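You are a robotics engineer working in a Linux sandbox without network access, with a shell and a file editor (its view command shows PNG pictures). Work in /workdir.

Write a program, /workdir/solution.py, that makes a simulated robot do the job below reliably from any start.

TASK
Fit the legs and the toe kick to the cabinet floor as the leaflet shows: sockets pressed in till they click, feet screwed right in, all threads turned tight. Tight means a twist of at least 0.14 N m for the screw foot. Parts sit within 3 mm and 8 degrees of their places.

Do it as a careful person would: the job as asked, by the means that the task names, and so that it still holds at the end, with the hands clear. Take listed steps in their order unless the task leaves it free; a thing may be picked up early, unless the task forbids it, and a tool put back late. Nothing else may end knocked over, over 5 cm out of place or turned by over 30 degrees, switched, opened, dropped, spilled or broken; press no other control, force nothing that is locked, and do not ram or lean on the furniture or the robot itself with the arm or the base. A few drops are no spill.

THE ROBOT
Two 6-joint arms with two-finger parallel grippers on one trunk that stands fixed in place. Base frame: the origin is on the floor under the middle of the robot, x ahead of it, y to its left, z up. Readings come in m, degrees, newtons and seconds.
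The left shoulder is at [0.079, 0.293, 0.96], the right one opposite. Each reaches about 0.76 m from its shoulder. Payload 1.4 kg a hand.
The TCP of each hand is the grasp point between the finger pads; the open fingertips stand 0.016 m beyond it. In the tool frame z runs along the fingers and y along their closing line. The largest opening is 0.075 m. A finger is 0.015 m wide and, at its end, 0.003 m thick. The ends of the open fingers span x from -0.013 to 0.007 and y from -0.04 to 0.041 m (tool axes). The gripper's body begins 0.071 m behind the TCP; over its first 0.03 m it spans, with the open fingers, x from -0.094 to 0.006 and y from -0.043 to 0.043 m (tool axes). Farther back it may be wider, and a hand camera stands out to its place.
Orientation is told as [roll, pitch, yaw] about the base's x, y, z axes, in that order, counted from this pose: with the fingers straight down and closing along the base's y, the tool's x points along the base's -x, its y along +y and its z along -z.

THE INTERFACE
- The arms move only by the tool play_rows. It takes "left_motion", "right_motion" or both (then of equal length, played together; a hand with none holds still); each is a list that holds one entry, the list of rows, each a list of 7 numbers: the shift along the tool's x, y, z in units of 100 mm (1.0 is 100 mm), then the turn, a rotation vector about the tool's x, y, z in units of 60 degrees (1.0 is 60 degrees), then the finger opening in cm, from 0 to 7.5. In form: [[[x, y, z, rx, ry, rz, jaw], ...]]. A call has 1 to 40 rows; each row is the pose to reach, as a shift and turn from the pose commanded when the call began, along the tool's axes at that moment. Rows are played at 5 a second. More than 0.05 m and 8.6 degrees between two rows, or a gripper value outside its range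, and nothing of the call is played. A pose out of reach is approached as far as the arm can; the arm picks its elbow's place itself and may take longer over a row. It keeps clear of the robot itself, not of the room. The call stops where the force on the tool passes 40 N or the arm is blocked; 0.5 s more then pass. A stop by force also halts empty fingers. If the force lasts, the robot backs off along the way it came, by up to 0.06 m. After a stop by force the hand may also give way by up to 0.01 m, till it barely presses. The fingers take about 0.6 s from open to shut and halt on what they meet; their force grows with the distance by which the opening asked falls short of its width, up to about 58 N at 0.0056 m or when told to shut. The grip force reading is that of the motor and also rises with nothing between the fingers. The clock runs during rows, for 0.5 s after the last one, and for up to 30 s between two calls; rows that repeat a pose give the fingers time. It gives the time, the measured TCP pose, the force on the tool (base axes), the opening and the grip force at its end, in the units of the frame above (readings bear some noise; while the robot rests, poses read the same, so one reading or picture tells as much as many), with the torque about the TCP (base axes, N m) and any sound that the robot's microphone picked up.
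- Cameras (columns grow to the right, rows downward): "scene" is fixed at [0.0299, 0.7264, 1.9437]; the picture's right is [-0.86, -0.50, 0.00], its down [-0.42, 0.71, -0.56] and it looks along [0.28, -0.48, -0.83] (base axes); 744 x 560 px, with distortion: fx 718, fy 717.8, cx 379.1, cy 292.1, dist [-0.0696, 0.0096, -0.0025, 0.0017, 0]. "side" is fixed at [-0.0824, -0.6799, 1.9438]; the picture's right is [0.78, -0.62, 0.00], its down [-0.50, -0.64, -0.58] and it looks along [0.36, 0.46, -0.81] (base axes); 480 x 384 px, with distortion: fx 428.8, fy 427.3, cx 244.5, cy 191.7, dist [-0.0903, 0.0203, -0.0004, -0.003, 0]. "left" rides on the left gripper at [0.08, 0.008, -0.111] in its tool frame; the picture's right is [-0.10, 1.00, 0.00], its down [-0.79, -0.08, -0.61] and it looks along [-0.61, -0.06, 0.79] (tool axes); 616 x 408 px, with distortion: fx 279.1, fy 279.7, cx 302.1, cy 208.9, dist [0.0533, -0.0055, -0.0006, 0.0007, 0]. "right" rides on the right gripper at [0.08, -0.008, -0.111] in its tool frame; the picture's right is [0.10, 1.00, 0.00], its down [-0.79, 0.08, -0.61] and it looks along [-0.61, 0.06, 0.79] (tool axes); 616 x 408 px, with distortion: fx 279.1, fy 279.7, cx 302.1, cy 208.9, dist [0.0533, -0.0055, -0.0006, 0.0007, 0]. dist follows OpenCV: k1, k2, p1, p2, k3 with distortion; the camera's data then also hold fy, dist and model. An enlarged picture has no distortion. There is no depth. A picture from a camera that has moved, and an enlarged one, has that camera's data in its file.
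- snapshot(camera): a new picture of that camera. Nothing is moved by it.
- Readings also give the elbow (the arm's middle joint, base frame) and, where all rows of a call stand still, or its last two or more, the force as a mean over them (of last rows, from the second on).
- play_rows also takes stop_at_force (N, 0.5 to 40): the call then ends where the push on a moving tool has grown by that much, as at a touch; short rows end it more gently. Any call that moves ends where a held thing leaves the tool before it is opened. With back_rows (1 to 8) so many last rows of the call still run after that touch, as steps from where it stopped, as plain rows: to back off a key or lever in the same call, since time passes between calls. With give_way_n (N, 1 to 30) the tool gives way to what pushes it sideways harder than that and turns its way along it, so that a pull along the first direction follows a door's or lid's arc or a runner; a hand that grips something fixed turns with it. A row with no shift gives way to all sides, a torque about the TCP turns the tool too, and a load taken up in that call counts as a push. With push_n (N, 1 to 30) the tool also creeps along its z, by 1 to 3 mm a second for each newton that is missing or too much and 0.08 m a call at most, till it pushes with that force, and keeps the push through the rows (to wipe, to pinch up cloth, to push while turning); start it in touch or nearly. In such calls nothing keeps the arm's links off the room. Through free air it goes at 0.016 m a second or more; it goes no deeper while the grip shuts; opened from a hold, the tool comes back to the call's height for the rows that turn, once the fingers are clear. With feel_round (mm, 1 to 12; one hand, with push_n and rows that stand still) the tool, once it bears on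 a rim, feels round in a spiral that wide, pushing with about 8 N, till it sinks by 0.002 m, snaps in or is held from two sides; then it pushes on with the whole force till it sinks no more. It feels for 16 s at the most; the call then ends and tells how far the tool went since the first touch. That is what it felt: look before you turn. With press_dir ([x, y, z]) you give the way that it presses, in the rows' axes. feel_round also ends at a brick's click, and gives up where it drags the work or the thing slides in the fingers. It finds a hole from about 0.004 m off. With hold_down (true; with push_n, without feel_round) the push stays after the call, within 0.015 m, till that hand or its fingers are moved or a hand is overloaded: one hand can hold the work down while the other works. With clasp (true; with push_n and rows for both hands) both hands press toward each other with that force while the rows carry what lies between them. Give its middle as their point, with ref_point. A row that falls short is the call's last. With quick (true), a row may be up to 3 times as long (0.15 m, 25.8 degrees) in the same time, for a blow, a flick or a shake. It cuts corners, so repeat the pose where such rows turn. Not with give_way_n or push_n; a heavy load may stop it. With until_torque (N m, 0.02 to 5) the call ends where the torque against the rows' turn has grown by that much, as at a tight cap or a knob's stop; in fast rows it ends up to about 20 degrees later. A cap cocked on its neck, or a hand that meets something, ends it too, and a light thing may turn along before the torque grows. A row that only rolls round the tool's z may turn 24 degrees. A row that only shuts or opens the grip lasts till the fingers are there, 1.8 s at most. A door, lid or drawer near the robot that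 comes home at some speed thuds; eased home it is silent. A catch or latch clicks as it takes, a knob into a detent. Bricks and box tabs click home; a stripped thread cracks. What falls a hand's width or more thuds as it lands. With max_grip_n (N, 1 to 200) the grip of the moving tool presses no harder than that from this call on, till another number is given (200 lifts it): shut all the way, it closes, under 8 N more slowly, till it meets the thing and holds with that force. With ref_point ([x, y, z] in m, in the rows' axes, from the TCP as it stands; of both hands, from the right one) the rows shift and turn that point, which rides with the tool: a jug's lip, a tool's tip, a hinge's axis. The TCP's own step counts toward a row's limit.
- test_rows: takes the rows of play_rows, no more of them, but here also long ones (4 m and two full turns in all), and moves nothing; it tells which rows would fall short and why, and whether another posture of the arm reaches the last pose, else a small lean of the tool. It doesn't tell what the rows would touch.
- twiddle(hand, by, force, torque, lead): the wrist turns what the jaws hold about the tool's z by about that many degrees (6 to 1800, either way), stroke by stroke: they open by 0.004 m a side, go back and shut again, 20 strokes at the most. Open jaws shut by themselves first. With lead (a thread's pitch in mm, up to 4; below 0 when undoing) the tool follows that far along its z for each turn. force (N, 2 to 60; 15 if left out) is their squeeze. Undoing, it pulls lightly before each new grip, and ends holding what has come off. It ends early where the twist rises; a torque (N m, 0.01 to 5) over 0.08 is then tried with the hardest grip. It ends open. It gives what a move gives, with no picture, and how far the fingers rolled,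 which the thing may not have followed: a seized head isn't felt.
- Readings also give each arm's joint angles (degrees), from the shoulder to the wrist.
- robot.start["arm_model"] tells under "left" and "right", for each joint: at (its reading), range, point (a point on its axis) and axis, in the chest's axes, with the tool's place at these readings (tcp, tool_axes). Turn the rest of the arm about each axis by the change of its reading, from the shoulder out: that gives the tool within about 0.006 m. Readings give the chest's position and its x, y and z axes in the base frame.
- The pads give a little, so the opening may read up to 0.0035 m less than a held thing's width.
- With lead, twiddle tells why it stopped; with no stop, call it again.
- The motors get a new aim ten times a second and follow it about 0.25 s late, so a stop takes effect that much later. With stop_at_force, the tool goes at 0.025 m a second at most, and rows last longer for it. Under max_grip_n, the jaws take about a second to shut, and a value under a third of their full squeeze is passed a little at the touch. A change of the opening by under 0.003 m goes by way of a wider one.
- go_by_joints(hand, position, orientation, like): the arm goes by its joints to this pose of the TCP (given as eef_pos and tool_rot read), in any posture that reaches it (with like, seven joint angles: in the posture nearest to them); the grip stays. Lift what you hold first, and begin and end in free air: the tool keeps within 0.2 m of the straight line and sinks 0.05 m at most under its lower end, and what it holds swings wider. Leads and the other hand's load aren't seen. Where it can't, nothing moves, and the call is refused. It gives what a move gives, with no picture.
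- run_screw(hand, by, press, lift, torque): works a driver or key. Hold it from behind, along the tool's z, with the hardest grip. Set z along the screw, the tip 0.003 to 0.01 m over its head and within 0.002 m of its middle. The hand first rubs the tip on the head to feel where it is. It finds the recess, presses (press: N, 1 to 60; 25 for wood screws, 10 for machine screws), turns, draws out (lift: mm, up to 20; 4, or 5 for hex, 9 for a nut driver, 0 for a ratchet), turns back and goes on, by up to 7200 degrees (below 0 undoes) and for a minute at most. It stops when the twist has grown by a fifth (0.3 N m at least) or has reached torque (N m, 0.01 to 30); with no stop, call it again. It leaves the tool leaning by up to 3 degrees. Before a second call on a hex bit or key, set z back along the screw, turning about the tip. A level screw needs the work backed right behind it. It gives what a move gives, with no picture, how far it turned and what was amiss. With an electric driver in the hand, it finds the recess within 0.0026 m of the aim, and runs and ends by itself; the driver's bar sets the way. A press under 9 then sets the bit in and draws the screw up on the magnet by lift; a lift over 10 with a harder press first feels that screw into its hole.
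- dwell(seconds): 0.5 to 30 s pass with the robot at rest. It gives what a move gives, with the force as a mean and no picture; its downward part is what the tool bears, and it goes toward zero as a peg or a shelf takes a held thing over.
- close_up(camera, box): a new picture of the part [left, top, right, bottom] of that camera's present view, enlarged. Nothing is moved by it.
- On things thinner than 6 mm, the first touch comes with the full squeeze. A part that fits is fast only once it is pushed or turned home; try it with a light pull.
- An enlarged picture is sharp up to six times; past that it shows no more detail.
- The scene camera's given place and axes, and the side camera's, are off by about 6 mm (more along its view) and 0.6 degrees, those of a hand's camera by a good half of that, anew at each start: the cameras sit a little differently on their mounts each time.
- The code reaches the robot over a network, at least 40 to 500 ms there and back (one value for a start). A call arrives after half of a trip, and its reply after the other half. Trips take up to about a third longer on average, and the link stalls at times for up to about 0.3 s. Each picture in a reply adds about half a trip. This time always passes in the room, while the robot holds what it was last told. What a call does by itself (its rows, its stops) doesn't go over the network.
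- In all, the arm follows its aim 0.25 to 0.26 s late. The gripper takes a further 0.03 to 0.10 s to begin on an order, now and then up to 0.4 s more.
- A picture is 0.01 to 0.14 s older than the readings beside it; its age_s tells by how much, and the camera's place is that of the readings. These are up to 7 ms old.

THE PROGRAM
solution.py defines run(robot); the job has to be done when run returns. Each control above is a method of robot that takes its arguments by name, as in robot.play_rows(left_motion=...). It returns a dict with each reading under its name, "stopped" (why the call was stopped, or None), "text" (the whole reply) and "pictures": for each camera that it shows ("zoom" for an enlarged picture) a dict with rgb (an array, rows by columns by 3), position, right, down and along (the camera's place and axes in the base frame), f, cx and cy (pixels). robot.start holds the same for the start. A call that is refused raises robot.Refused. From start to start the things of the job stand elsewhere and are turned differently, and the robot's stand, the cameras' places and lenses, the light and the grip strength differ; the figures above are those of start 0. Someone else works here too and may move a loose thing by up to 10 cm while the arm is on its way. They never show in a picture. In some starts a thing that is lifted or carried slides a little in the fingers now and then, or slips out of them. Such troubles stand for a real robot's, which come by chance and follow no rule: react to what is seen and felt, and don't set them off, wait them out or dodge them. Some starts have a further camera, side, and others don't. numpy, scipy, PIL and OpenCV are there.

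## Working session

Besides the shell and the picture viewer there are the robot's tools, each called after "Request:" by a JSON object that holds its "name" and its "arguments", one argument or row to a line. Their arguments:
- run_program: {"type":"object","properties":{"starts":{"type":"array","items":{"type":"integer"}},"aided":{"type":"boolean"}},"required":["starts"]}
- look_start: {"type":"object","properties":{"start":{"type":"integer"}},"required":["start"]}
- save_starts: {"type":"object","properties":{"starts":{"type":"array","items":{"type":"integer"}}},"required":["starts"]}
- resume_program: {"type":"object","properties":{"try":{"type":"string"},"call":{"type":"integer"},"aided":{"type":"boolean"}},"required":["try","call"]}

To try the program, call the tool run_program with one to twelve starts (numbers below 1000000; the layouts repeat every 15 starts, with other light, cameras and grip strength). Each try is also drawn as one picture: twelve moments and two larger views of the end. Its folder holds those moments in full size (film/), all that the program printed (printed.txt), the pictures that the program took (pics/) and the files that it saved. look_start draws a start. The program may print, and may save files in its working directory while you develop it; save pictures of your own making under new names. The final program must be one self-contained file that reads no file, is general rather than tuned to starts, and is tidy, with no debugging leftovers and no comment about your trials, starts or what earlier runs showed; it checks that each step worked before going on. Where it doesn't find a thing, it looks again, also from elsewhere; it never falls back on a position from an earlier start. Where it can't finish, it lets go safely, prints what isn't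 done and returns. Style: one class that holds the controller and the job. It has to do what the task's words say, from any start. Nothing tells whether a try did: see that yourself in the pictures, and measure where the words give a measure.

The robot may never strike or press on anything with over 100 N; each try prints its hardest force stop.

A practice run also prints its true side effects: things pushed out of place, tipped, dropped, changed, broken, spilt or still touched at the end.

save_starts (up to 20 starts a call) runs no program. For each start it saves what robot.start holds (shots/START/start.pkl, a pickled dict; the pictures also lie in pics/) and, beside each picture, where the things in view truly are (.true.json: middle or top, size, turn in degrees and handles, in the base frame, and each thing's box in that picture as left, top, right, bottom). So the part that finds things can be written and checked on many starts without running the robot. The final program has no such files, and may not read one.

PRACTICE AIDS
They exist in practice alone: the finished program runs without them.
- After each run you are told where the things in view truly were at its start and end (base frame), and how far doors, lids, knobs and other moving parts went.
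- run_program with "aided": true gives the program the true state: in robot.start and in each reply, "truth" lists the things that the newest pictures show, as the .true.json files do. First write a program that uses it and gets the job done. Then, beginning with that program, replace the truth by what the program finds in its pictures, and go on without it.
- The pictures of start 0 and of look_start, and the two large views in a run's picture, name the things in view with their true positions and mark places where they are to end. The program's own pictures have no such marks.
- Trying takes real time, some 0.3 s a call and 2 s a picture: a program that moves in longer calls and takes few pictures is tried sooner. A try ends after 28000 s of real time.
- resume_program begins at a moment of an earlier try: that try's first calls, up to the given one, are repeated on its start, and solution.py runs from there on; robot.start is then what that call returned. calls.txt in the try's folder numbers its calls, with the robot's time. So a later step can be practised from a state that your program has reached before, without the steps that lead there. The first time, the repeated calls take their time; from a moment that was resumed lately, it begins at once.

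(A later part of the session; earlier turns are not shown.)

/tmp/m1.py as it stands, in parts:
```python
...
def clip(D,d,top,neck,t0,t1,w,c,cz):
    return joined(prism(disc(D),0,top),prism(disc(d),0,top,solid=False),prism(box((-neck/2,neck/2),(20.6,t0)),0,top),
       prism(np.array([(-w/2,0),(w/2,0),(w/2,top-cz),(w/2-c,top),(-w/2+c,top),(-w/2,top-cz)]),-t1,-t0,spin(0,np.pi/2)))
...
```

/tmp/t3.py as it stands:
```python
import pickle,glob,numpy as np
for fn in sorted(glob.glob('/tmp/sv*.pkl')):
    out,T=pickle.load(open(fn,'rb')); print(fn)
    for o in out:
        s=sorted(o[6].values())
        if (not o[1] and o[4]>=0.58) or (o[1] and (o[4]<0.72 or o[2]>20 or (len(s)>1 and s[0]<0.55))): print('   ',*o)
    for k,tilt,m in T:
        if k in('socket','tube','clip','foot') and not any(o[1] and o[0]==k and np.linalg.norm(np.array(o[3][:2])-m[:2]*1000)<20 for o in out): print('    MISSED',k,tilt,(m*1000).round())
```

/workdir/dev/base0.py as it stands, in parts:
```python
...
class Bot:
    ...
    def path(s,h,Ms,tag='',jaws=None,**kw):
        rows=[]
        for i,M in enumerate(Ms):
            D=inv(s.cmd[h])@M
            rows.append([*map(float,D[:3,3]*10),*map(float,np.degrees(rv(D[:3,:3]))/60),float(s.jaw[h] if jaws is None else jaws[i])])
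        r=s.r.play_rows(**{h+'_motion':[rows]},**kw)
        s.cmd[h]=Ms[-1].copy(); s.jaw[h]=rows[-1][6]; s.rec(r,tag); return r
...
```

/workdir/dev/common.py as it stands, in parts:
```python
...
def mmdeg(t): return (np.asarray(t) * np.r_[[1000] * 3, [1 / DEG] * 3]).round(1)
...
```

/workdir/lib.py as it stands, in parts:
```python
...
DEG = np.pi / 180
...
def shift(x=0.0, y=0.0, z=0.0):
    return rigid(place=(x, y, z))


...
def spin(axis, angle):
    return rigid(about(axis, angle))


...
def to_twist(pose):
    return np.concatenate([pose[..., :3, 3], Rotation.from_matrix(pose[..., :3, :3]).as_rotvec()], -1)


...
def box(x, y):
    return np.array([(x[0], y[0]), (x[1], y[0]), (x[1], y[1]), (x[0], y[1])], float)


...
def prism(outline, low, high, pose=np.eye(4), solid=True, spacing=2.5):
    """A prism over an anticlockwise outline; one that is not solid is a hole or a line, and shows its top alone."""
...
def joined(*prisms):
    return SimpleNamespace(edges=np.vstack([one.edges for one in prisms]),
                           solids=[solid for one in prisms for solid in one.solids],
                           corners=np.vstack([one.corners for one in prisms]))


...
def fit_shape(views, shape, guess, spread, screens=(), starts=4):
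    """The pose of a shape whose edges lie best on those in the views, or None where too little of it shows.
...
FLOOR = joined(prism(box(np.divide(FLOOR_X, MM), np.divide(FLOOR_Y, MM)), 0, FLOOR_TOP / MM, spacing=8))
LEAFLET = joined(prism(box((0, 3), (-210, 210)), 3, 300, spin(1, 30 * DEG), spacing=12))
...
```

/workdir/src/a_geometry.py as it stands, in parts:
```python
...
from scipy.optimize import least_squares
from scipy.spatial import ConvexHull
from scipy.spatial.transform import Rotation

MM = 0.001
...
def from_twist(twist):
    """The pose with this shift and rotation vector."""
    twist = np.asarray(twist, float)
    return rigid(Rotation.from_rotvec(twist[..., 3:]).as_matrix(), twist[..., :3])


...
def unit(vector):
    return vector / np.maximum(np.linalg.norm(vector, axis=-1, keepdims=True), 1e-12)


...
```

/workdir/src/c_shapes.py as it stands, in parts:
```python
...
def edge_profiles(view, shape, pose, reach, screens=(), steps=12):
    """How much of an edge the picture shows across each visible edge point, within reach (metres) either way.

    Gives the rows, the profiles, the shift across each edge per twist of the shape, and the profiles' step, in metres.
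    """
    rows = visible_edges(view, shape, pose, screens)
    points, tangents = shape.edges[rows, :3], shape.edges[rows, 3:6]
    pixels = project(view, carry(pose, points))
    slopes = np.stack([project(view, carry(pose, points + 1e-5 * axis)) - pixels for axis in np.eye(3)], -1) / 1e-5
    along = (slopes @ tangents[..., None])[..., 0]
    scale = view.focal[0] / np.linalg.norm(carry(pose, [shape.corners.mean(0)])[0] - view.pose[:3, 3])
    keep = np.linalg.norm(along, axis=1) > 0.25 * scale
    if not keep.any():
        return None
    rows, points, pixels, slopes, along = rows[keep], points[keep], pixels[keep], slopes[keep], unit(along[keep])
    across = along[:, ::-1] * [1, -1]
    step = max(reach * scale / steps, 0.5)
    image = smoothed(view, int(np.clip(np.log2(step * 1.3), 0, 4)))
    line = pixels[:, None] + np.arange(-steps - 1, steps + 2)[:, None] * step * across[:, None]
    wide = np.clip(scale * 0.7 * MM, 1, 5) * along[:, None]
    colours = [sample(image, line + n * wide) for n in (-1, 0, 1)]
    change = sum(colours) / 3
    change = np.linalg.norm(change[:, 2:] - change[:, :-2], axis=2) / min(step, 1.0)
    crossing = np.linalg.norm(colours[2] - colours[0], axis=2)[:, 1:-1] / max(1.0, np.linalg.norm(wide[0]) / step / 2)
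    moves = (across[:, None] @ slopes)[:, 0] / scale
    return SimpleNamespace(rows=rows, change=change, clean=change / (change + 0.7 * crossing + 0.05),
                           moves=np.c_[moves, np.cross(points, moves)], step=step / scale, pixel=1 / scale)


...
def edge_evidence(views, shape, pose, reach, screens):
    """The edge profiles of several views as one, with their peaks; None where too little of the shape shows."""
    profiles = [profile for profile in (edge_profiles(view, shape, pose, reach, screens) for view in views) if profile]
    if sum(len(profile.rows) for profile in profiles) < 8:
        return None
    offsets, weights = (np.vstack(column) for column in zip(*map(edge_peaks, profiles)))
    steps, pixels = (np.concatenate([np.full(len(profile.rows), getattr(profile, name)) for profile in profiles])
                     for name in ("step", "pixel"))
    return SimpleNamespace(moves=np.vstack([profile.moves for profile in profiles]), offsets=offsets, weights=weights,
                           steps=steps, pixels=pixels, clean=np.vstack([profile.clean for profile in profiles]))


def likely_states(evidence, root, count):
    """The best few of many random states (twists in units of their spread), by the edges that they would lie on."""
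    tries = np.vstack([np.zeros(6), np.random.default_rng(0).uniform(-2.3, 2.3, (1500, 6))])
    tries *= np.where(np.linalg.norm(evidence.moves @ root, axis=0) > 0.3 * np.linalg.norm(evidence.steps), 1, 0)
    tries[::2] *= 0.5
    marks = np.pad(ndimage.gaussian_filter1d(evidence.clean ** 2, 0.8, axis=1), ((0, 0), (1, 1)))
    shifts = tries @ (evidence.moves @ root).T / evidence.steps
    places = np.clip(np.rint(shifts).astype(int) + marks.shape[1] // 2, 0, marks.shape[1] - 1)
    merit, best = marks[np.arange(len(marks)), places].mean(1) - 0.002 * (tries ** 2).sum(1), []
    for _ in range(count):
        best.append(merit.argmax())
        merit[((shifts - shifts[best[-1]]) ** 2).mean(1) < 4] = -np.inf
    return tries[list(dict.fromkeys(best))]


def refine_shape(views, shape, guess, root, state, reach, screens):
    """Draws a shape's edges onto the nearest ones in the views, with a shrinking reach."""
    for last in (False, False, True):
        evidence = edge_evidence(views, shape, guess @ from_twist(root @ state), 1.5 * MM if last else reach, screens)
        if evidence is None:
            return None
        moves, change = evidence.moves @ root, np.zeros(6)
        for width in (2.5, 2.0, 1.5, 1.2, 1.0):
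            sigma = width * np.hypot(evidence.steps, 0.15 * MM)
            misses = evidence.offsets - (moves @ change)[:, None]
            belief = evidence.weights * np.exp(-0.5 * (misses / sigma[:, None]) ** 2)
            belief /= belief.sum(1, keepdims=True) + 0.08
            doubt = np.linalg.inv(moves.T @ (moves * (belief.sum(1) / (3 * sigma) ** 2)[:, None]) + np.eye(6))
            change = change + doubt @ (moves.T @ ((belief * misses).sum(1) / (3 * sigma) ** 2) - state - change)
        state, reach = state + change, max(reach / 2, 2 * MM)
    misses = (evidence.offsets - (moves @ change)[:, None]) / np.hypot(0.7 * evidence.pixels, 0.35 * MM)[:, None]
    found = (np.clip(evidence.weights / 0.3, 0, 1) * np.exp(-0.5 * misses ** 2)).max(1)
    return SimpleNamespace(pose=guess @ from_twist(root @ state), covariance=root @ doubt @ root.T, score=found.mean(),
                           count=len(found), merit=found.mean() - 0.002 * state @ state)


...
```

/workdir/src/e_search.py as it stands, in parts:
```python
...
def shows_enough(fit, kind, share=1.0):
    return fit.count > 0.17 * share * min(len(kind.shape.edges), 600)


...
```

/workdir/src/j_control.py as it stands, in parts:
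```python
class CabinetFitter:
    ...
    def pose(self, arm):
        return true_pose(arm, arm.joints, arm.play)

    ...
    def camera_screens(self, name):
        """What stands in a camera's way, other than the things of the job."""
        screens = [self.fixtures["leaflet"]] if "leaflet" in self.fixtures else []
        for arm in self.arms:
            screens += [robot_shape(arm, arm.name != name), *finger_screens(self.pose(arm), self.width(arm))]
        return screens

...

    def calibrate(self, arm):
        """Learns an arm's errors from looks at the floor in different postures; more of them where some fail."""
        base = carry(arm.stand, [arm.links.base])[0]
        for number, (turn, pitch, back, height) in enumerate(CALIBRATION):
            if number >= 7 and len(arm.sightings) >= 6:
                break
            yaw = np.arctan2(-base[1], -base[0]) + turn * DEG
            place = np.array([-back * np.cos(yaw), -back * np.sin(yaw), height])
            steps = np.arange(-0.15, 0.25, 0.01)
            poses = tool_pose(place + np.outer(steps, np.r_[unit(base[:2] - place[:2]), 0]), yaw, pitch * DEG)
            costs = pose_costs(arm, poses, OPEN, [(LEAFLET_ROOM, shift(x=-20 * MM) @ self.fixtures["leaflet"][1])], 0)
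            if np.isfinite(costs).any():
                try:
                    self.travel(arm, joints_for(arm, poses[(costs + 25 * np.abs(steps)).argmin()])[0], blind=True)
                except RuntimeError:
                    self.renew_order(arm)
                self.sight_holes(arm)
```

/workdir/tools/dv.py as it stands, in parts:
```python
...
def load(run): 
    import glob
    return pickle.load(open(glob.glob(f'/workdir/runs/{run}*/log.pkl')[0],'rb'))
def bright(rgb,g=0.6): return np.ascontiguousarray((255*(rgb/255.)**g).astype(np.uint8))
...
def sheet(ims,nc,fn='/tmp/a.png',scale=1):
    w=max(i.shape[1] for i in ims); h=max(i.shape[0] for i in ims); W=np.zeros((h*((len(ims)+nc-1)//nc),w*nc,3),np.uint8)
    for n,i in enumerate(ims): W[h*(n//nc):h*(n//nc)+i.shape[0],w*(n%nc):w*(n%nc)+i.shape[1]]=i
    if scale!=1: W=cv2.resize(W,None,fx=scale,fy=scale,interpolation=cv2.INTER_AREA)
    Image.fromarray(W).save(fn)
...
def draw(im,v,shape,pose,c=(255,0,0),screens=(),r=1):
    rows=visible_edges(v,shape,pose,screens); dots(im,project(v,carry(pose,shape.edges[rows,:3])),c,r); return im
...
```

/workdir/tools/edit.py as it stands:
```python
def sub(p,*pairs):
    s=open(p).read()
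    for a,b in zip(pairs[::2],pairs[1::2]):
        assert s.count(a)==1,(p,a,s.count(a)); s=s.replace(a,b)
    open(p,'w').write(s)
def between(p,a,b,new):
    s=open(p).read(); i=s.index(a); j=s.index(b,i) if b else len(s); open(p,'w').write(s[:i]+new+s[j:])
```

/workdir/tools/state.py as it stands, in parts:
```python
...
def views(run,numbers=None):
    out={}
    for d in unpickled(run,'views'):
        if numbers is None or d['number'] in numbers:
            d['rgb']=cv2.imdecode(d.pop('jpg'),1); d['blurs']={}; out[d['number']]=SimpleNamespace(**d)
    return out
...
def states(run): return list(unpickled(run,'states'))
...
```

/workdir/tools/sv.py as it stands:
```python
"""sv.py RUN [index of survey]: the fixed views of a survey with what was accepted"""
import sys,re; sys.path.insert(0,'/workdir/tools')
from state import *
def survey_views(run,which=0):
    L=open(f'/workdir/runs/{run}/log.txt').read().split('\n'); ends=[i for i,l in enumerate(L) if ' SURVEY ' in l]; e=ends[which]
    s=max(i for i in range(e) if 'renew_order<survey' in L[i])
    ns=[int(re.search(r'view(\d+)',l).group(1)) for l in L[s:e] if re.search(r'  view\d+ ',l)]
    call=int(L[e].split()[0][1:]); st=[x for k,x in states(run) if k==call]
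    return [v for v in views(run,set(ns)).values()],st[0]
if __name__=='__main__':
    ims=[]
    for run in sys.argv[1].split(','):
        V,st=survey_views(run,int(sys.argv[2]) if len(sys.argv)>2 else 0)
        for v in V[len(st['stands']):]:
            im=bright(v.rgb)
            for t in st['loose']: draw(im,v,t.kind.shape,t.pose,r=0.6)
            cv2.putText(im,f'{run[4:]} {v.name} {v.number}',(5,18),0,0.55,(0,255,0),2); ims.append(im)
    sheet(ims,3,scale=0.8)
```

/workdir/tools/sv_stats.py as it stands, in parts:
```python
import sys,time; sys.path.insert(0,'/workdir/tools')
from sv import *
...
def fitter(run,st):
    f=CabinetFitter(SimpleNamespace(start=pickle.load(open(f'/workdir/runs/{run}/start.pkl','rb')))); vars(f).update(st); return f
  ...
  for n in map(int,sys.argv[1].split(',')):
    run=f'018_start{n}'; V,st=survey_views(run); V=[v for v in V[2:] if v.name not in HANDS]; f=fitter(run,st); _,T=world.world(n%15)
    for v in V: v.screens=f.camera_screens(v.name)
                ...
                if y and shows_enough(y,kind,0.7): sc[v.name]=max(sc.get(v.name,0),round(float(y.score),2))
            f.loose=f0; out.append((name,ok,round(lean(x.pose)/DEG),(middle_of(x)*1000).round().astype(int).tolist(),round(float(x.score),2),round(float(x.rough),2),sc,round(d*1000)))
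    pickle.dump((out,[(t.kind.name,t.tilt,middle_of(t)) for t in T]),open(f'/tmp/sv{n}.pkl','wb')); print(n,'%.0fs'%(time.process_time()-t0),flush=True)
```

View /tmp/a.png

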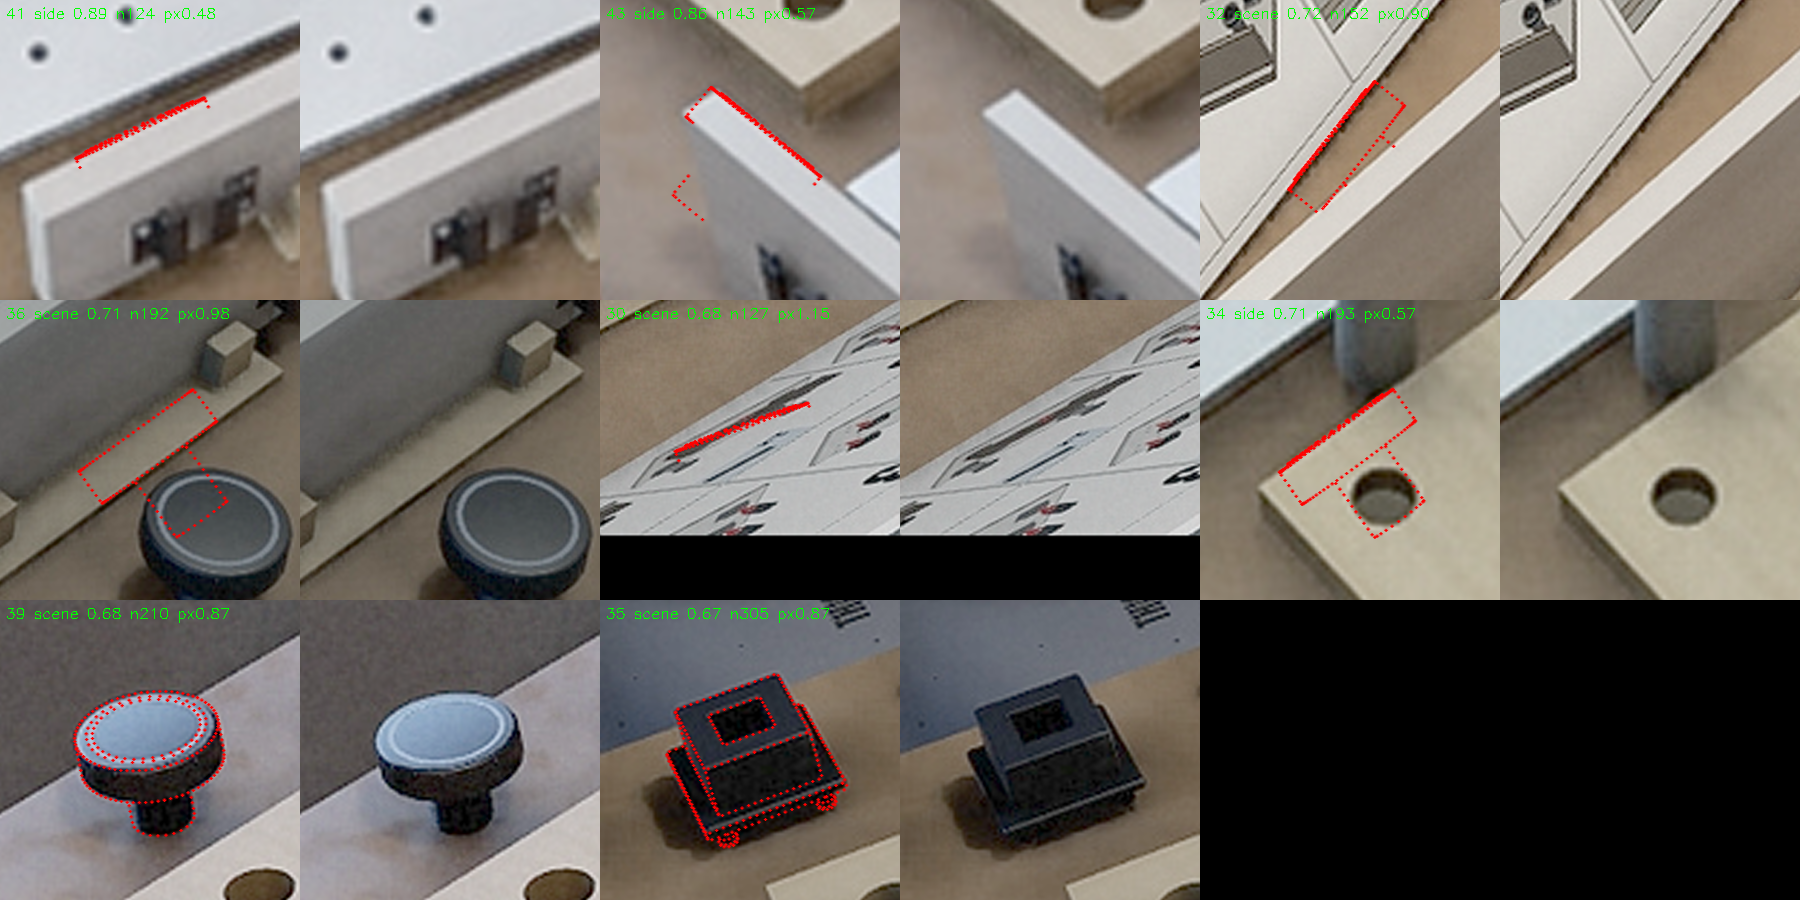

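```bash
cd /workdir; export OMP_NUM_THREADS=1 OPENBLAS_NUM_THREADS=1; cat > /tmp/ed.py <<'E'
import sys; sys.path.insert(0,'/workdir/tools')
from edit import *
sub('src/a_geometry.py','from scipy.spatial import ConvexHull\n','from scipy.spatial import ConvexHull, distance_matrix\n'.replace(', distance_matrix','')+'from scipy.spatial.distance import cdist\n')
sub('src/c_shapes.py','''    Gives the rows, the profiles, the shift across each edge per twist of the shape, and the profiles' step, in metres.
''','''    Gives the profiles, the shift across each edge per twist of the shape, the profiles' step in metres, and each
    point's share: points that fall together in the picture count as one.
''',
'''    rows, points, pixels, slopes, along = rows[keep], points[keep], pixels[keep], slopes[keep], unit(along[keep])
''','''    points, pixels, slopes, along = points[keep], pixels[keep], slopes[keep], unit(along[keep])
''',
'''    return SimpleNamespace(rows=rows, change=change,''','''    shares = 1 / np.maximum(1 - cdist(pixels, pixels, "sqeuclidean") / (2.5 * MM * scale) ** 2, 0).sum(1)
    return SimpleNamespace(shares=shares, change=change,''',
'if sum(len(profile.rows) for profile in profiles) < 8:','if sum(len(profile.shares) for profile in profiles) < 8:',
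'''    steps, pixels = (np.concatenate([np.full(len(profile.rows), getattr(profile, name)) for profile in profiles])
                     for name in ("step", "pixel"))
''','''    steps, pixels, shares = (np.concatenate([getattr(profile, name) * np.ones(len(profile.shares)) for profile in profiles])
                             for name in ("step", "pixel", "shares"))
''',
'steps=steps, pixels=pixels, clean=','steps=steps, pixels=pixels, shares=shares, clean=',
'merit, best = marks[np.arange(len(marks)), places].mean(1) - 0.002 * (tries ** 2).sum(1), []',
'merit, best = np.average(marks[np.arange(len(marks)), places], 1, evidence.shares) - 0.002 * (tries ** 2).sum(1), []',
'''            belief /= belief.sum(1, keepdims=True) + 0.08
''','''            belief *= 1.4 * evidence.shares[:, None] / (belief.sum(1, keepdims=True) + 0.08)
''',
'''    found = (np.clip(evidence.weights / 0.3, 0, 1) * np.exp(-0.5 * misses ** 2)).max(1)
    return SimpleNamespace(pose=guess @ from_twist(root @ state), covariance=root @ doubt @ root.T, score=found.mean(),
                           count=len(found), merit=found.mean() - 0.002 * state @ state)
''','''    score = np.average((np.clip(evidence.weights / 0.3, 0, 1) * np.exp(-0.5 * misses ** 2)).max(1), weights=evidence.shares)
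    return SimpleNamespace(pose=guess @ from_twist(root @ state), covariance=root @ doubt @ root.T, score=score,
                           count=evidence.shares.sum(), merit=score - 0.002 * state @ state)
''')
sub('src/e_search.py','return fit.count > 0.17 * share','return fit.count > 0.11 * share')
E
python3 /tmp/ed.py; ./build.sh; sed -i 's/round(d\*1000)))/round(d*1000),round(x.count)))/' tools/sv_stats.py
(timeout 550 python3 tools/sv_stats.py 30,31,32,33,34,35 & timeout 550 python3 tools/sv_stats.py 36,38,39,41,42,43; wait) >/dev/null; python3 /tmp/t3.py | grep -v "socket True"; python3 - <<'E'
import pickle,glob,numpy as np
R={}
for fn in sorted(glob.glob('/tmp/sv*.pkl')):
    for o in pickle.load(open(fn,'rb'))[0]:
        if o[1] and o[7]<6: R.setdefault(o[0],[]).append((o[4],o[8]))
for k,v in R.items(): print(k,len(v),np.percentile(v,[0,10,50,90],axis=0).T.round(2))
E
```

```text
/tmp/sv30.pkl
    tube True 91 [41, 179, 16] 0.67 0.47 {'scene': 0.74, 'side': 0.25} 13 105
    tube True 90 [54, 166, 34] 0.62 0.48 {'scene': 0.75, 'side': 0.67} 10 110
    foot True 0 [-11, -247, 57] 0.63 0.56 {'scene': 0.63, 'side': 0.22} 14 139
    foot False 59 [-77, -199, 28] 0.61 0.45 {'scene': 0.36, 'side': 0.62} 69 68
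/tmp/sv31.pkl
    tube False 0 [-42, 393, 80] 0.59 0.42 {'scene': 0.72} 52 121
    foot True 0 [6, -242, 55] 0.56 0.59 {'scene': 0.58} 17 124
/tmp/sv32.pkl
    tube False 180 [-141, 348, 35] 0.66 0.47 {'side': 0.66} 22 92
    tube False 91 [-136, 368, 15] 0.62 0.39 {'side': 0.64} 43 89
    foot False 0 [64, -335, 56] 0.64 0.53 {'scene': 0.64, 'side': 0.13} 22 133
    foot True 0 [65, -365, 57] 0.64 0.55 {'scene': 0.25, 'side': 0.65} 12 138
    foot False 58 [70, -358, 52] 0.6 0.58 {'scene': 0.36, 'side': 0.62} 4 145
/tmp/sv33.pkl
    tube True 90 [176, 271, 17] 0.88 0.46 {'scene': 0.81, 'side': 0.88} 9 99
    tube True 90 [298, 208, 18] 0.85 0.49 {'side': 0.86} 8 77
    foot True 0 [89, -233, 35] 0.71 0.59 {'scene': 0.77, 'side': 0.67} 4 129
    foot True 0 [6, -258, 57] 0.62 0.59 {'scene': 0.62} 14 136
    foot False 0 [81, -209, 57] 0.61 0.55 {'scene': 0.16, 'side': 0.61} 29 121
    foot False 60 [2, -248, 51] 0.58 0.55 {'scene': 0.59} 4 140
    foot True 0 [93, -249, 57] 0.58 0.56 {'scene': 0.59, 'side': 0.2} 13 136
/tmp/sv34.pkl
    socket False 180 [-95, -446, 15] 0.63 0.42 {'scene': 0.64, 'side': 0.44} 4 125
    foot True 61 [-94, -324, 25] 0.73 0.51 {'scene': 0.84, 'side': 0.65} 11 118
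    foot True 0 [-146, -329, 30] 0.71 0.62 {'scene': 0.74, 'side': 0.59} 2 146
    foot False 62 [-144, -316, 25] 0.63 0.56 {'scene': 0.63, 'side': 0.32} 15 141
    foot False 180 [-163, -362, 10] 0.58 0.44 {'scene': 0.27, 'side': 0.58} 36 107
/tmp/sv35.pkl
    foot True 0 [78, -256, 57] 0.62 0.61 {'scene': 0.62, 'side': 0.31} 16 139
    foot False 180 [-149, -489, 11] 0.58 0.48 {'side': 0.59, 'scene': 0.22} 50 97
    foot True 0 [-9, -255, 56] 0.58 0.62 {'scene': 0.61, 'side': 0.23} 19 138
/tmp/sv36.pkl
    tube True 90 [150, 466, 13] 0.86 0.42 {'scene': 0.87, 'side': 0.84} 14 122
    tube False 0 [62, 234, 79] 0.71 0.64 {'scene': 0.26, 'side': 0.71} 21 106
    tube False 0 [84, 230, 79] 0.66 0.51 {'scene': 0.73, 'side': 0.17} 27 115
    tube False 89 [325, -145, 20] 0.66 0.42 {'side': 0.68} 344 69
/tmp/sv38.pkl
    tube False 90 [-157, -334, 16] 0.59 0.35 {'scene': 0.59} 703 99
    foot True 0 [2, -331, 56] 0.73 0.42 {'scene': 0.75, 'side': 0.2} 14 88
    foot True 61 [150, -309, 24] 0.73 0.49 {'scene': 0.69, 'side': 0.74} 9 82
    foot False 60 [-10, -431, 26] 0.62 0.6 {'scene': 0.33, 'side': 0.62} 6 146
    foot True 0 [-20, -340, 57] 0.62 0.61 {'scene': 0.27, 'side': 0.65} 12 136
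    foot False 58 [-33, -216, 52] 0.61 0.52 {'scene': 0.2, 'side': 0.62} 116 74
    foot True 58 [130, -317, 27] 0.52 0.37 {'scene': 0.54, 'side': 0.38} 14 83
/tmp/sv39.pkl
    tube True 0 [13, 269, 78] 0.75 0.57 {'scene': 0.75, 'side': 0.2} 18 108
    tube False 90 [-19, -392, 43] 0.69 0.44 {'scene': 0.36, 'side': 0.69} 653 107
    tube False 90 [-10, -437, 16] 0.68 0.45 {'scene': 0.31, 'side': 0.61} 698 105
    tube True 0 [-10, 275, 79] 0.62 0.59 {'scene': 0.34, 'side': 0.64} 16 106
    tube False 89 [75, -391, 43] 0.61 0.46 {'scene': 0.42, 'side': 0.63} 656 110
    tube False 90 [-48, -392, 42] 0.58 0.43 {'scene': 0.37, 'side': 0.6} 655 110
    foot True 0 [42, -446, 32] 0.67 0.67 {'scene': 0.69, 'side': 0.63} 2 135
    foot False 180 [54, -492, 11] 0.58 0.52 {'scene': 0.29, 'side': 0.58} 48 106
/tmp/sv41.pkl
    tube False 90 [-147, -312, 16] 0.58 0.37 {'side': 0.59} 631 102
    foot True 0 [-184, -441, 32] 0.77 0.52 {'scene': 0.78, 'side': 0.54} 1 107
    foot False 61 [-64, -448, 26] 0.69 0.55 {'scene': 0.7, 'side': 0.43} 14 139
    foot False 58 [169, -299, 27] 0.59 0.58 {'scene': 0.34, 'side': 0.6} 12 148
    foot False 60 [-81, -459, 26] 0.58 0.59 {'scene': 0.31, 'side': 0.59} 8 161
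/tmp/sv42.pkl
    foot True 1 [59, -218, 56] 0.65 0.56 {'scene': 0.69, 'side': 0.18} 19 124
    foot True 0 [-31, -224, 55] 0.64 0.59 {'scene': 0.68, 'side': 0.28} 18 126
    foot False 61 [-86, -436, 25] 0.62 0.6 {'scene': 0.34, 'side': 0.64} 9 164
    foot False 180 [-70, -467, 10] 0.61 0.43 {'scene': 0.61, 'side': 0.28} 31 110
    foot True 0 [-9, -246, 57] 0.57 0.54 {'scene': 0.11, 'side': 0.55} 16 142
/tmp/sv43.pkl
    tube True 88 [26, 162, 36] 0.79 0.52 {'scene': 0.8, 'side': 0.79} 10 107
    tube True 90 [32, 178, 16] 0.75 0.43 {'scene': 0.82, 'side': 0.38} 7 106
    foot True 0 [-86, -454, 33] 0.65 0.61 {'scene': 0.61, 'side': 0.65} 2 139
    foot False 180 [-104, -483, 10] 0.6 0.48 {'scene': 0.21, 'side': 0.6} 36 107
socket 48 [[  0.65   0.68   0.73   0.81]
 [ 82.   161.   169.   176.  ]]
tube 43 [[  0.76   0.81   0.85   0.91]
 [ 70.    83.6  108.   118.6 ]]
clip 24 [[  0.78   0.86   0.88   0.92]
 [ 63.    94.2  120.   124.  ]]
foot 46 [[  0.65   0.72   0.78   0.82]
 [ 70.   102.5  138.5  158.  ]]
```

```bash
cd /workdir; export OMP_NUM_THREADS=1 OPENBLAS_NUM_THREADS=1; cat > /tmp/t5.py <<'E'
import sys,time,re; sys.path.insert(0,'/workdir/tools')
from sv_stats import *
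ims=[]
for n in (30,31,32,33,34,35,36,38,39,41,42,43):
    run=f'018_start{n}'; st=states(run)[1][1]; f=fitter(run,st)
    L=open(f'/workdir/runs/{run}/log.txt').read().split('\n'); i=next(i for i,l in enumerate(L) if 'calibrate' in l)
    ns=[int(re.search(r'view(\d+)',l).group(1)) for l in L[:i] if re.search(r'  view\d+ ',l)][-2:]
    V=list(views(run,set(ns)).values()); del f.fixtures['leaflet']
    for v in V: v.screens=f.camera_screens(v.name)
    spread = np.r_[np.array([8, 15, 1]) * MM, np.array([0.1, 0.5, 0.4]) * DEG]
    fits = [fit_shape(V, LEAFLET, shift(x, y), spread, starts=2) for x in np.arange(0.27, 0.35, 0.025) for y in np.arange(-0.12, 0.13, 0.04)]
    fits=sorted(filter(None,fits),key=lambda x:-x.score); print(n,[(mmdeg(to_twist(x.pose)).round(1).tolist(),round(float(x.score),2)) for x in fits[:2]])
    if n in (30,35,43,32,36,38):
      for v in V:
        im=bright(v.rgb); draw(im,v,LEAFLET,fits[0].pose,r=2); cv2.putText(im,f'{n} {v.name}',(5,28),0,1,(0,255,0),2); ims.append(cv2.resize(im,(450,340),interpolation=cv2.INTER_AREA))
sheet(ims,4)
E
timeout 500 python3 /tmp/t5.py
```

```text
30 [([281.3, 46.3, -0.1, -0.0, -0.8, 0.7], 0.37), ([277.2, 41.9, -1.1, -0.0, -1.0, 0.1], 0.36)]
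31 [([301.1, -13.2, 0.5, -0.0, 0.2, -0.0], 0.71), ([301.1, -13.2, 0.5, -0.0, 0.2, -0.0], 0.71)]
32 [([295.6, -15.6, 5.0, 0.0, 1.3, -0.0], 0.67), ([302.2, -17.1, 3.3, -0.2, -0.7, -0.3], 0.64)]
33 [([294.6, -89.5, 4.7, 0.1, 0.7, -0.4], 0.64), ([294.6, -89.8, 4.6, 0.1, 0.8, -0.4], 0.63)]
34 [([313.3, -0.5, 5.8, -0.1, 0.3, 0.1], 0.64), ([312.4, 0.1, 3.4, 0.1, 0.6, -0.0], 0.58)]
35 [([293.1, -19.6, 0.8, 0.0, -0.1, -1.6], 0.5), ([293.0, -8.2, 1.0, 0.0, -0.1, -1.5], 0.44)]
36 [([312.7, 0.6, 3.1, -0.0, 0.2, 0.0], 0.74), ([312.6, 0.7, 2.9, -0.0, 0.2, 0.0], 0.74)]
38 [([297.7, 30.0, 2.5, 0.0, 0.2, -0.3], 0.74), ([300.1, 29.3, 3.3, -0.1, 0.0, 0.3], 0.56)]
39 [([310.8, -0.3, -0.6, 0.0, 0.1, 0.0], 0.72), ([310.7, -0.2, -0.6, 0.0, 0.1, 0.0], 0.72)]
41 [([312.8, 1.1, 2.3, 0.0, 0.3, 0.0], 0.76), ([312.8, 1.1, 2.4, 0.0, 0.3, 0.0], 0.76)]
42 [([298.6, 68.0, 2.4, 0.0, 0.4, 0.9], 0.56), ([298.6, 68.0, 2.3, 0.0, 0.4, 0.9], 0.56)]
43 [([310.1, 19.9, 1.9, -0.0, -0.1, -0.4], 0.44), ([310.2, 19.9, 1.8, -0.0, -0.1, -0.3], 0.44)]
```

View /tmp/a.png

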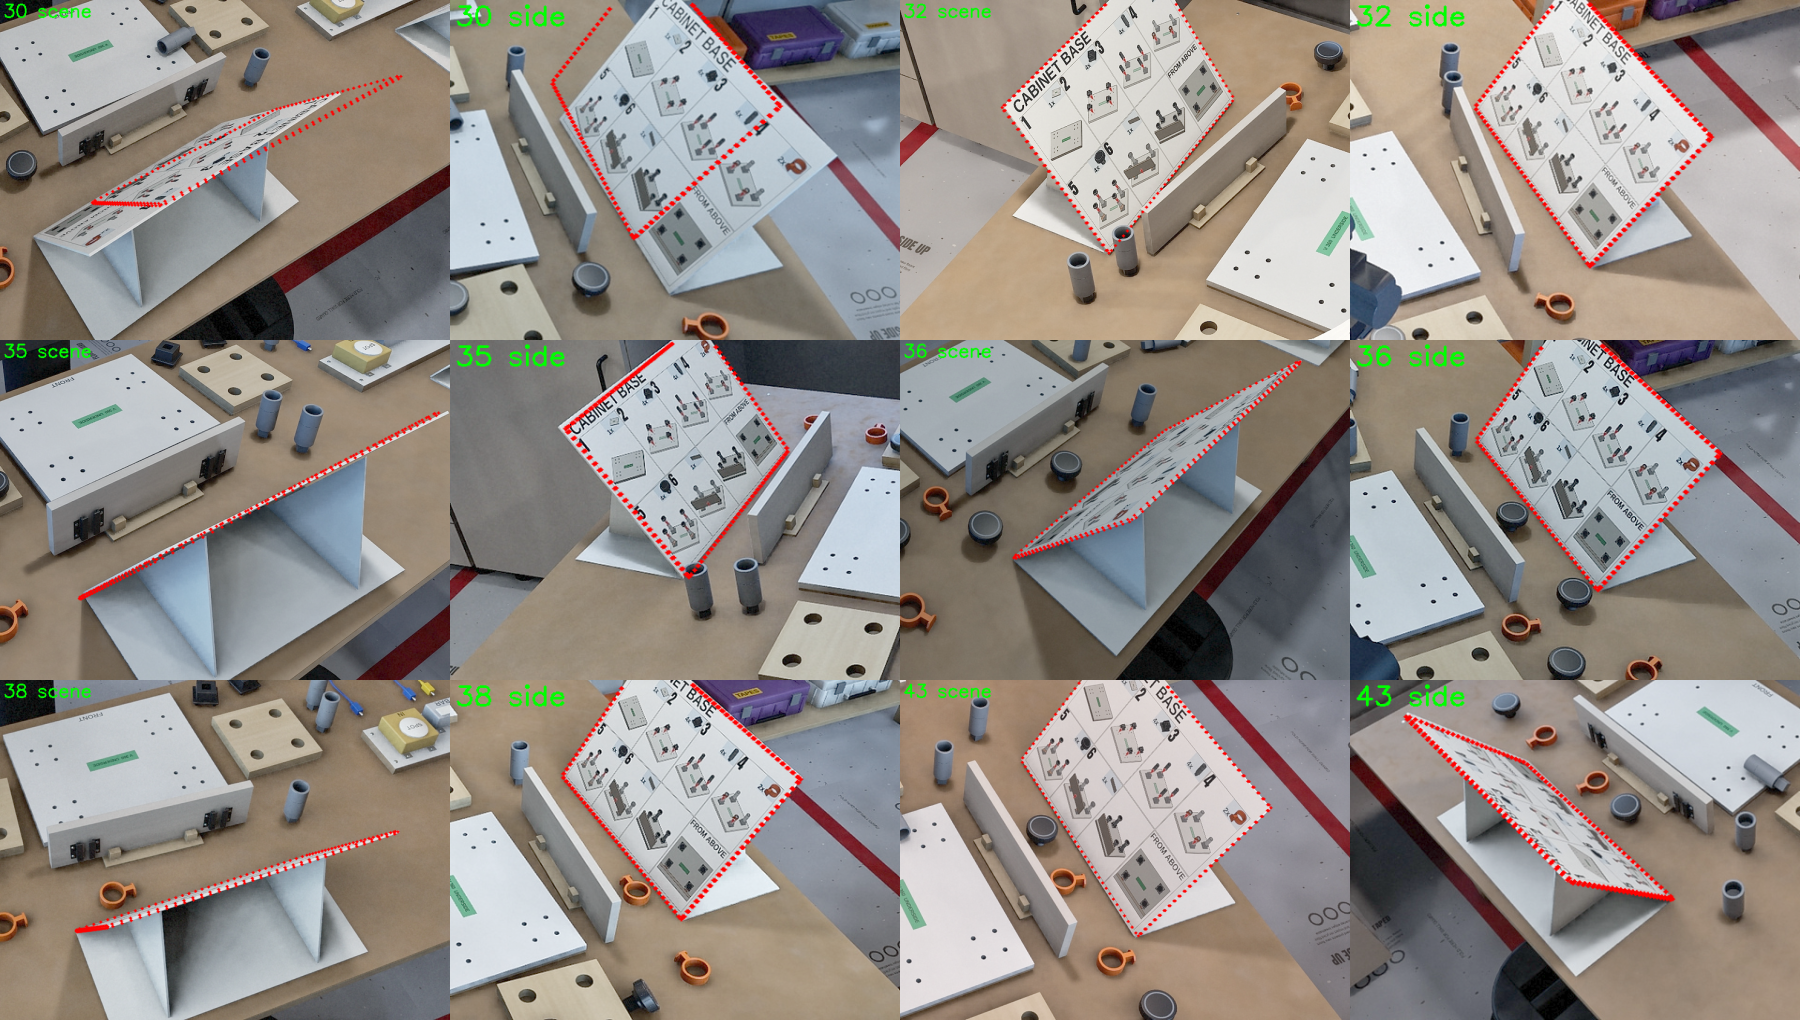

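```bash
cd /workdir; export OMP_NUM_THREADS=1 OPENBLAS_NUM_THREADS=1; cat > /tmp/t5.py <<'E'
import sys,time,re; sys.path.insert(0,'/workdir/tools')
from sv_stats import *
ims=[]
LEAFLET = joined(prism(box((0, 0.5), (-210, 210)), 4, 301, spin(1, 30 * DEG), spacing=12))
for n in (30,31,32,33,34,35,36,38,39,41,42,43):
    run=f'018_start{n}'; st=states(run)[1][1]; f=fitter(run,st)
    L=open(f'/workdir/runs/{run}/log.txt').read().split('\n'); i=next(i for i,l in enumerate(L) if 'calibrate' in l)
    ns=[int(re.search(r'view(\d+)',l).group(1)) for l in L[:i] if re.search(r'  view\d+ ',l)][-2:]
    V=list(views(run,set(ns)).values()); del f.fixtures['leaflet']
    for v in V: v.screens=f.camera_screens(v.name)
    t=time.process_time()
    spread = np.r_[np.array([8, 15, 1.5]) * MM, np.array([0.1, 0.4, 0.3]) * DEG]
    fits = [fit_shape(V, LEAFLET, shift(x, y), spread, starts=2) for x in np.arange(0.23, 0.36, 0.025) for y in np.arange(-0.16, 0.17, 0.04)]
    fits=sorted(filter(None,fits),key=lambda x:-x.score)
    b=fit_shape(V,LEAFLET,fits[0].pose,spread*[.3,.3,1,1,1,1]); print(n,'%.0f'%(time.process_time()-t),[(mmdeg(to_twist(x.pose)).round(1).tolist(),round(float(x.score),2)) for x in [b]+fits[:1]])
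    if n in (30,35,43,42):
      for v in V:
        im=bright(v.rgb); draw(im,v,LEAFLET,b.pose,r=2); cv2.putText(im,f'{n} {v.name}',(5,28),0,1,(0,255,0),2); ims.append(cv2.resize(im,(450,340),interpolation=cv2.INTER_AREA))
sheet(ims,4)
E
timeout 500 python3 /tmp/t5.py
```

```text
30 2 [([277.9, 43.1, -1.0, -0.0, -0.2, 0.6], 0.39), ([278.3, 43.2, -0.1, -0.0, -0.1, 0.4], 0.38)]
31 2 [([300.7, -12.3, -0.4, -0.0, 0.1, -0.1], 0.72), ([300.7, -12.2, -0.3, -0.0, 0.1, -0.1], 0.71)]
32 2 [([305.7, -19.1, -2.1, 0.2, -0.4, 0.4], 0.71), ([305.7, -19.2, -2.0, 0.1, -0.4, 0.3], 0.71)]
33 2 [([293.8, -89.5, 5.7, 0.1, 1.1, -0.4], 0.71), ([293.9, -89.6, 5.4, 0.0, 1.1, -0.4], 0.7)]
34 2 [([317.7, -5.2, 2.8, -0.2, -0.3, -0.2], 0.75), ([317.8, -5.1, 2.7, -0.1, -0.3, -0.2], 0.74)]
35 2 [([297.2, -22.6, -0.3, -0.0, 0.6, -0.3], 0.47), ([297.8, -22.7, -0.3, -0.0, 0.4, -0.2], 0.45)]
36 2 [([312.4, 0.4, 3.9, -0.0, 0.8, 0.1], 0.73), ([312.4, 0.6, 3.4, -0.0, 0.8, 0.1], 0.73)]
38 2 [([297.3, 29.5, 2.2, 0.0, 0.1, -0.4], 0.78), ([297.3, 30.3, 2.2, 0.0, 0.8, -0.3], 0.74)]
39 2 [([312.6, -107.4, 1.8, 0.0, -0.2, 0.2], 0.71), ([312.6, -110.5, 1.7, 0.0, -0.2, 0.2], 0.71)]
41 2 [([312.0, 0.7, 2.3, -0.0, 0.3, 0.0], 0.8), ([312.0, 1.4, 2.1, 0.0, 0.9, 0.1], 0.74)]
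42 2 [([298.1, 68.9, 5.3, 0.2, 1.0, 0.9], 0.7), ([298.4, 68.6, 4.6, 0.1, 0.9, 0.8], 0.67)]
43 2 [([306.8, 20.9, 1.8, -0.0, -0.0, -1.4], 0.74), ([304.8, 16.7, 0.8, -0.0, -0.4, -0.5], 0.5)]
```

```bash
cd /workdir; export OMP_NUM_THREADS=1 OPENBLAS_NUM_THREADS=1; cat > /tmp/t6.py <<'E'
import sys,time,re; sys.path.insert(0,'/workdir/tools')
from sv_stats import *
ims=[]
LEAFLET = joined(prism(box((0, 0.5), (-210, 210)), 4, 301, spin(1, 30 * DEG), spacing=12))
for n,P in ((30,shift(.29,-.06)),(35,shift(.297,-.022))):
    run=f'018_start{n}'; st=states(run)[1][1]; f=fitter(run,st)
    L=open(f'/workdir/runs/{run}/log.txt').read().split('\n'); i=next(i for i,l in enumerate(L) if 'calibrate' in l)
    ns=[int(re.search(r'view(\d+)',l).group(1)) for l in L[:i] if re.search(r'  view\d+ ',l)][-2:]
    V=list(views(run,set(ns)).values()); del f.fixtures['leaflet']
    for v in V:
        v.screens=f.camera_screens(v.name)
        b=fit_shape([v],LEAFLET,P,np.r_[np.array([8, 15, 3]) * MM, np.array([0.3, 1, 1]) * DEG],starts=8); print(n,v.name,v.pose[:3,3],mmdeg(to_twist(b.pose)),b.score)
        im=bright(v.rgb); draw(im,v,LEAFLET,b.pose,r=1); draw(im,v,LEAFLET,P,(0,0,255),r=1); draw(im,v,FLOOR,np.eye(4),(0,255,0),r=1); ims.append(cv2.resize(im,(744,560)))
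sheet(ims,2)
E
timeout 500 python3 /tmp/t6.py
```

```text
30 scene [ 0.6173 -0.3799  0.8163] [278.97 -73.12   1.14   0.02  -2.2    0.42] 0.46004560689910295
30 side [-0.1178 -0.7239  0.8235] [279.91 -69.49   1.72  -0.17  -0.35   3.29] 0.5749465067901764
35 scene [ 0.6833 -0.4644  0.7015] [293.41 -33.28   0.24  -0.12  -0.32  -2.7 ] 0.7069887322153042
35 side [-0.2769  1.1329  0.8735] [289.65  -2.74   9.72   0.24   0.37  -2.63] 0.9008085690924572
```

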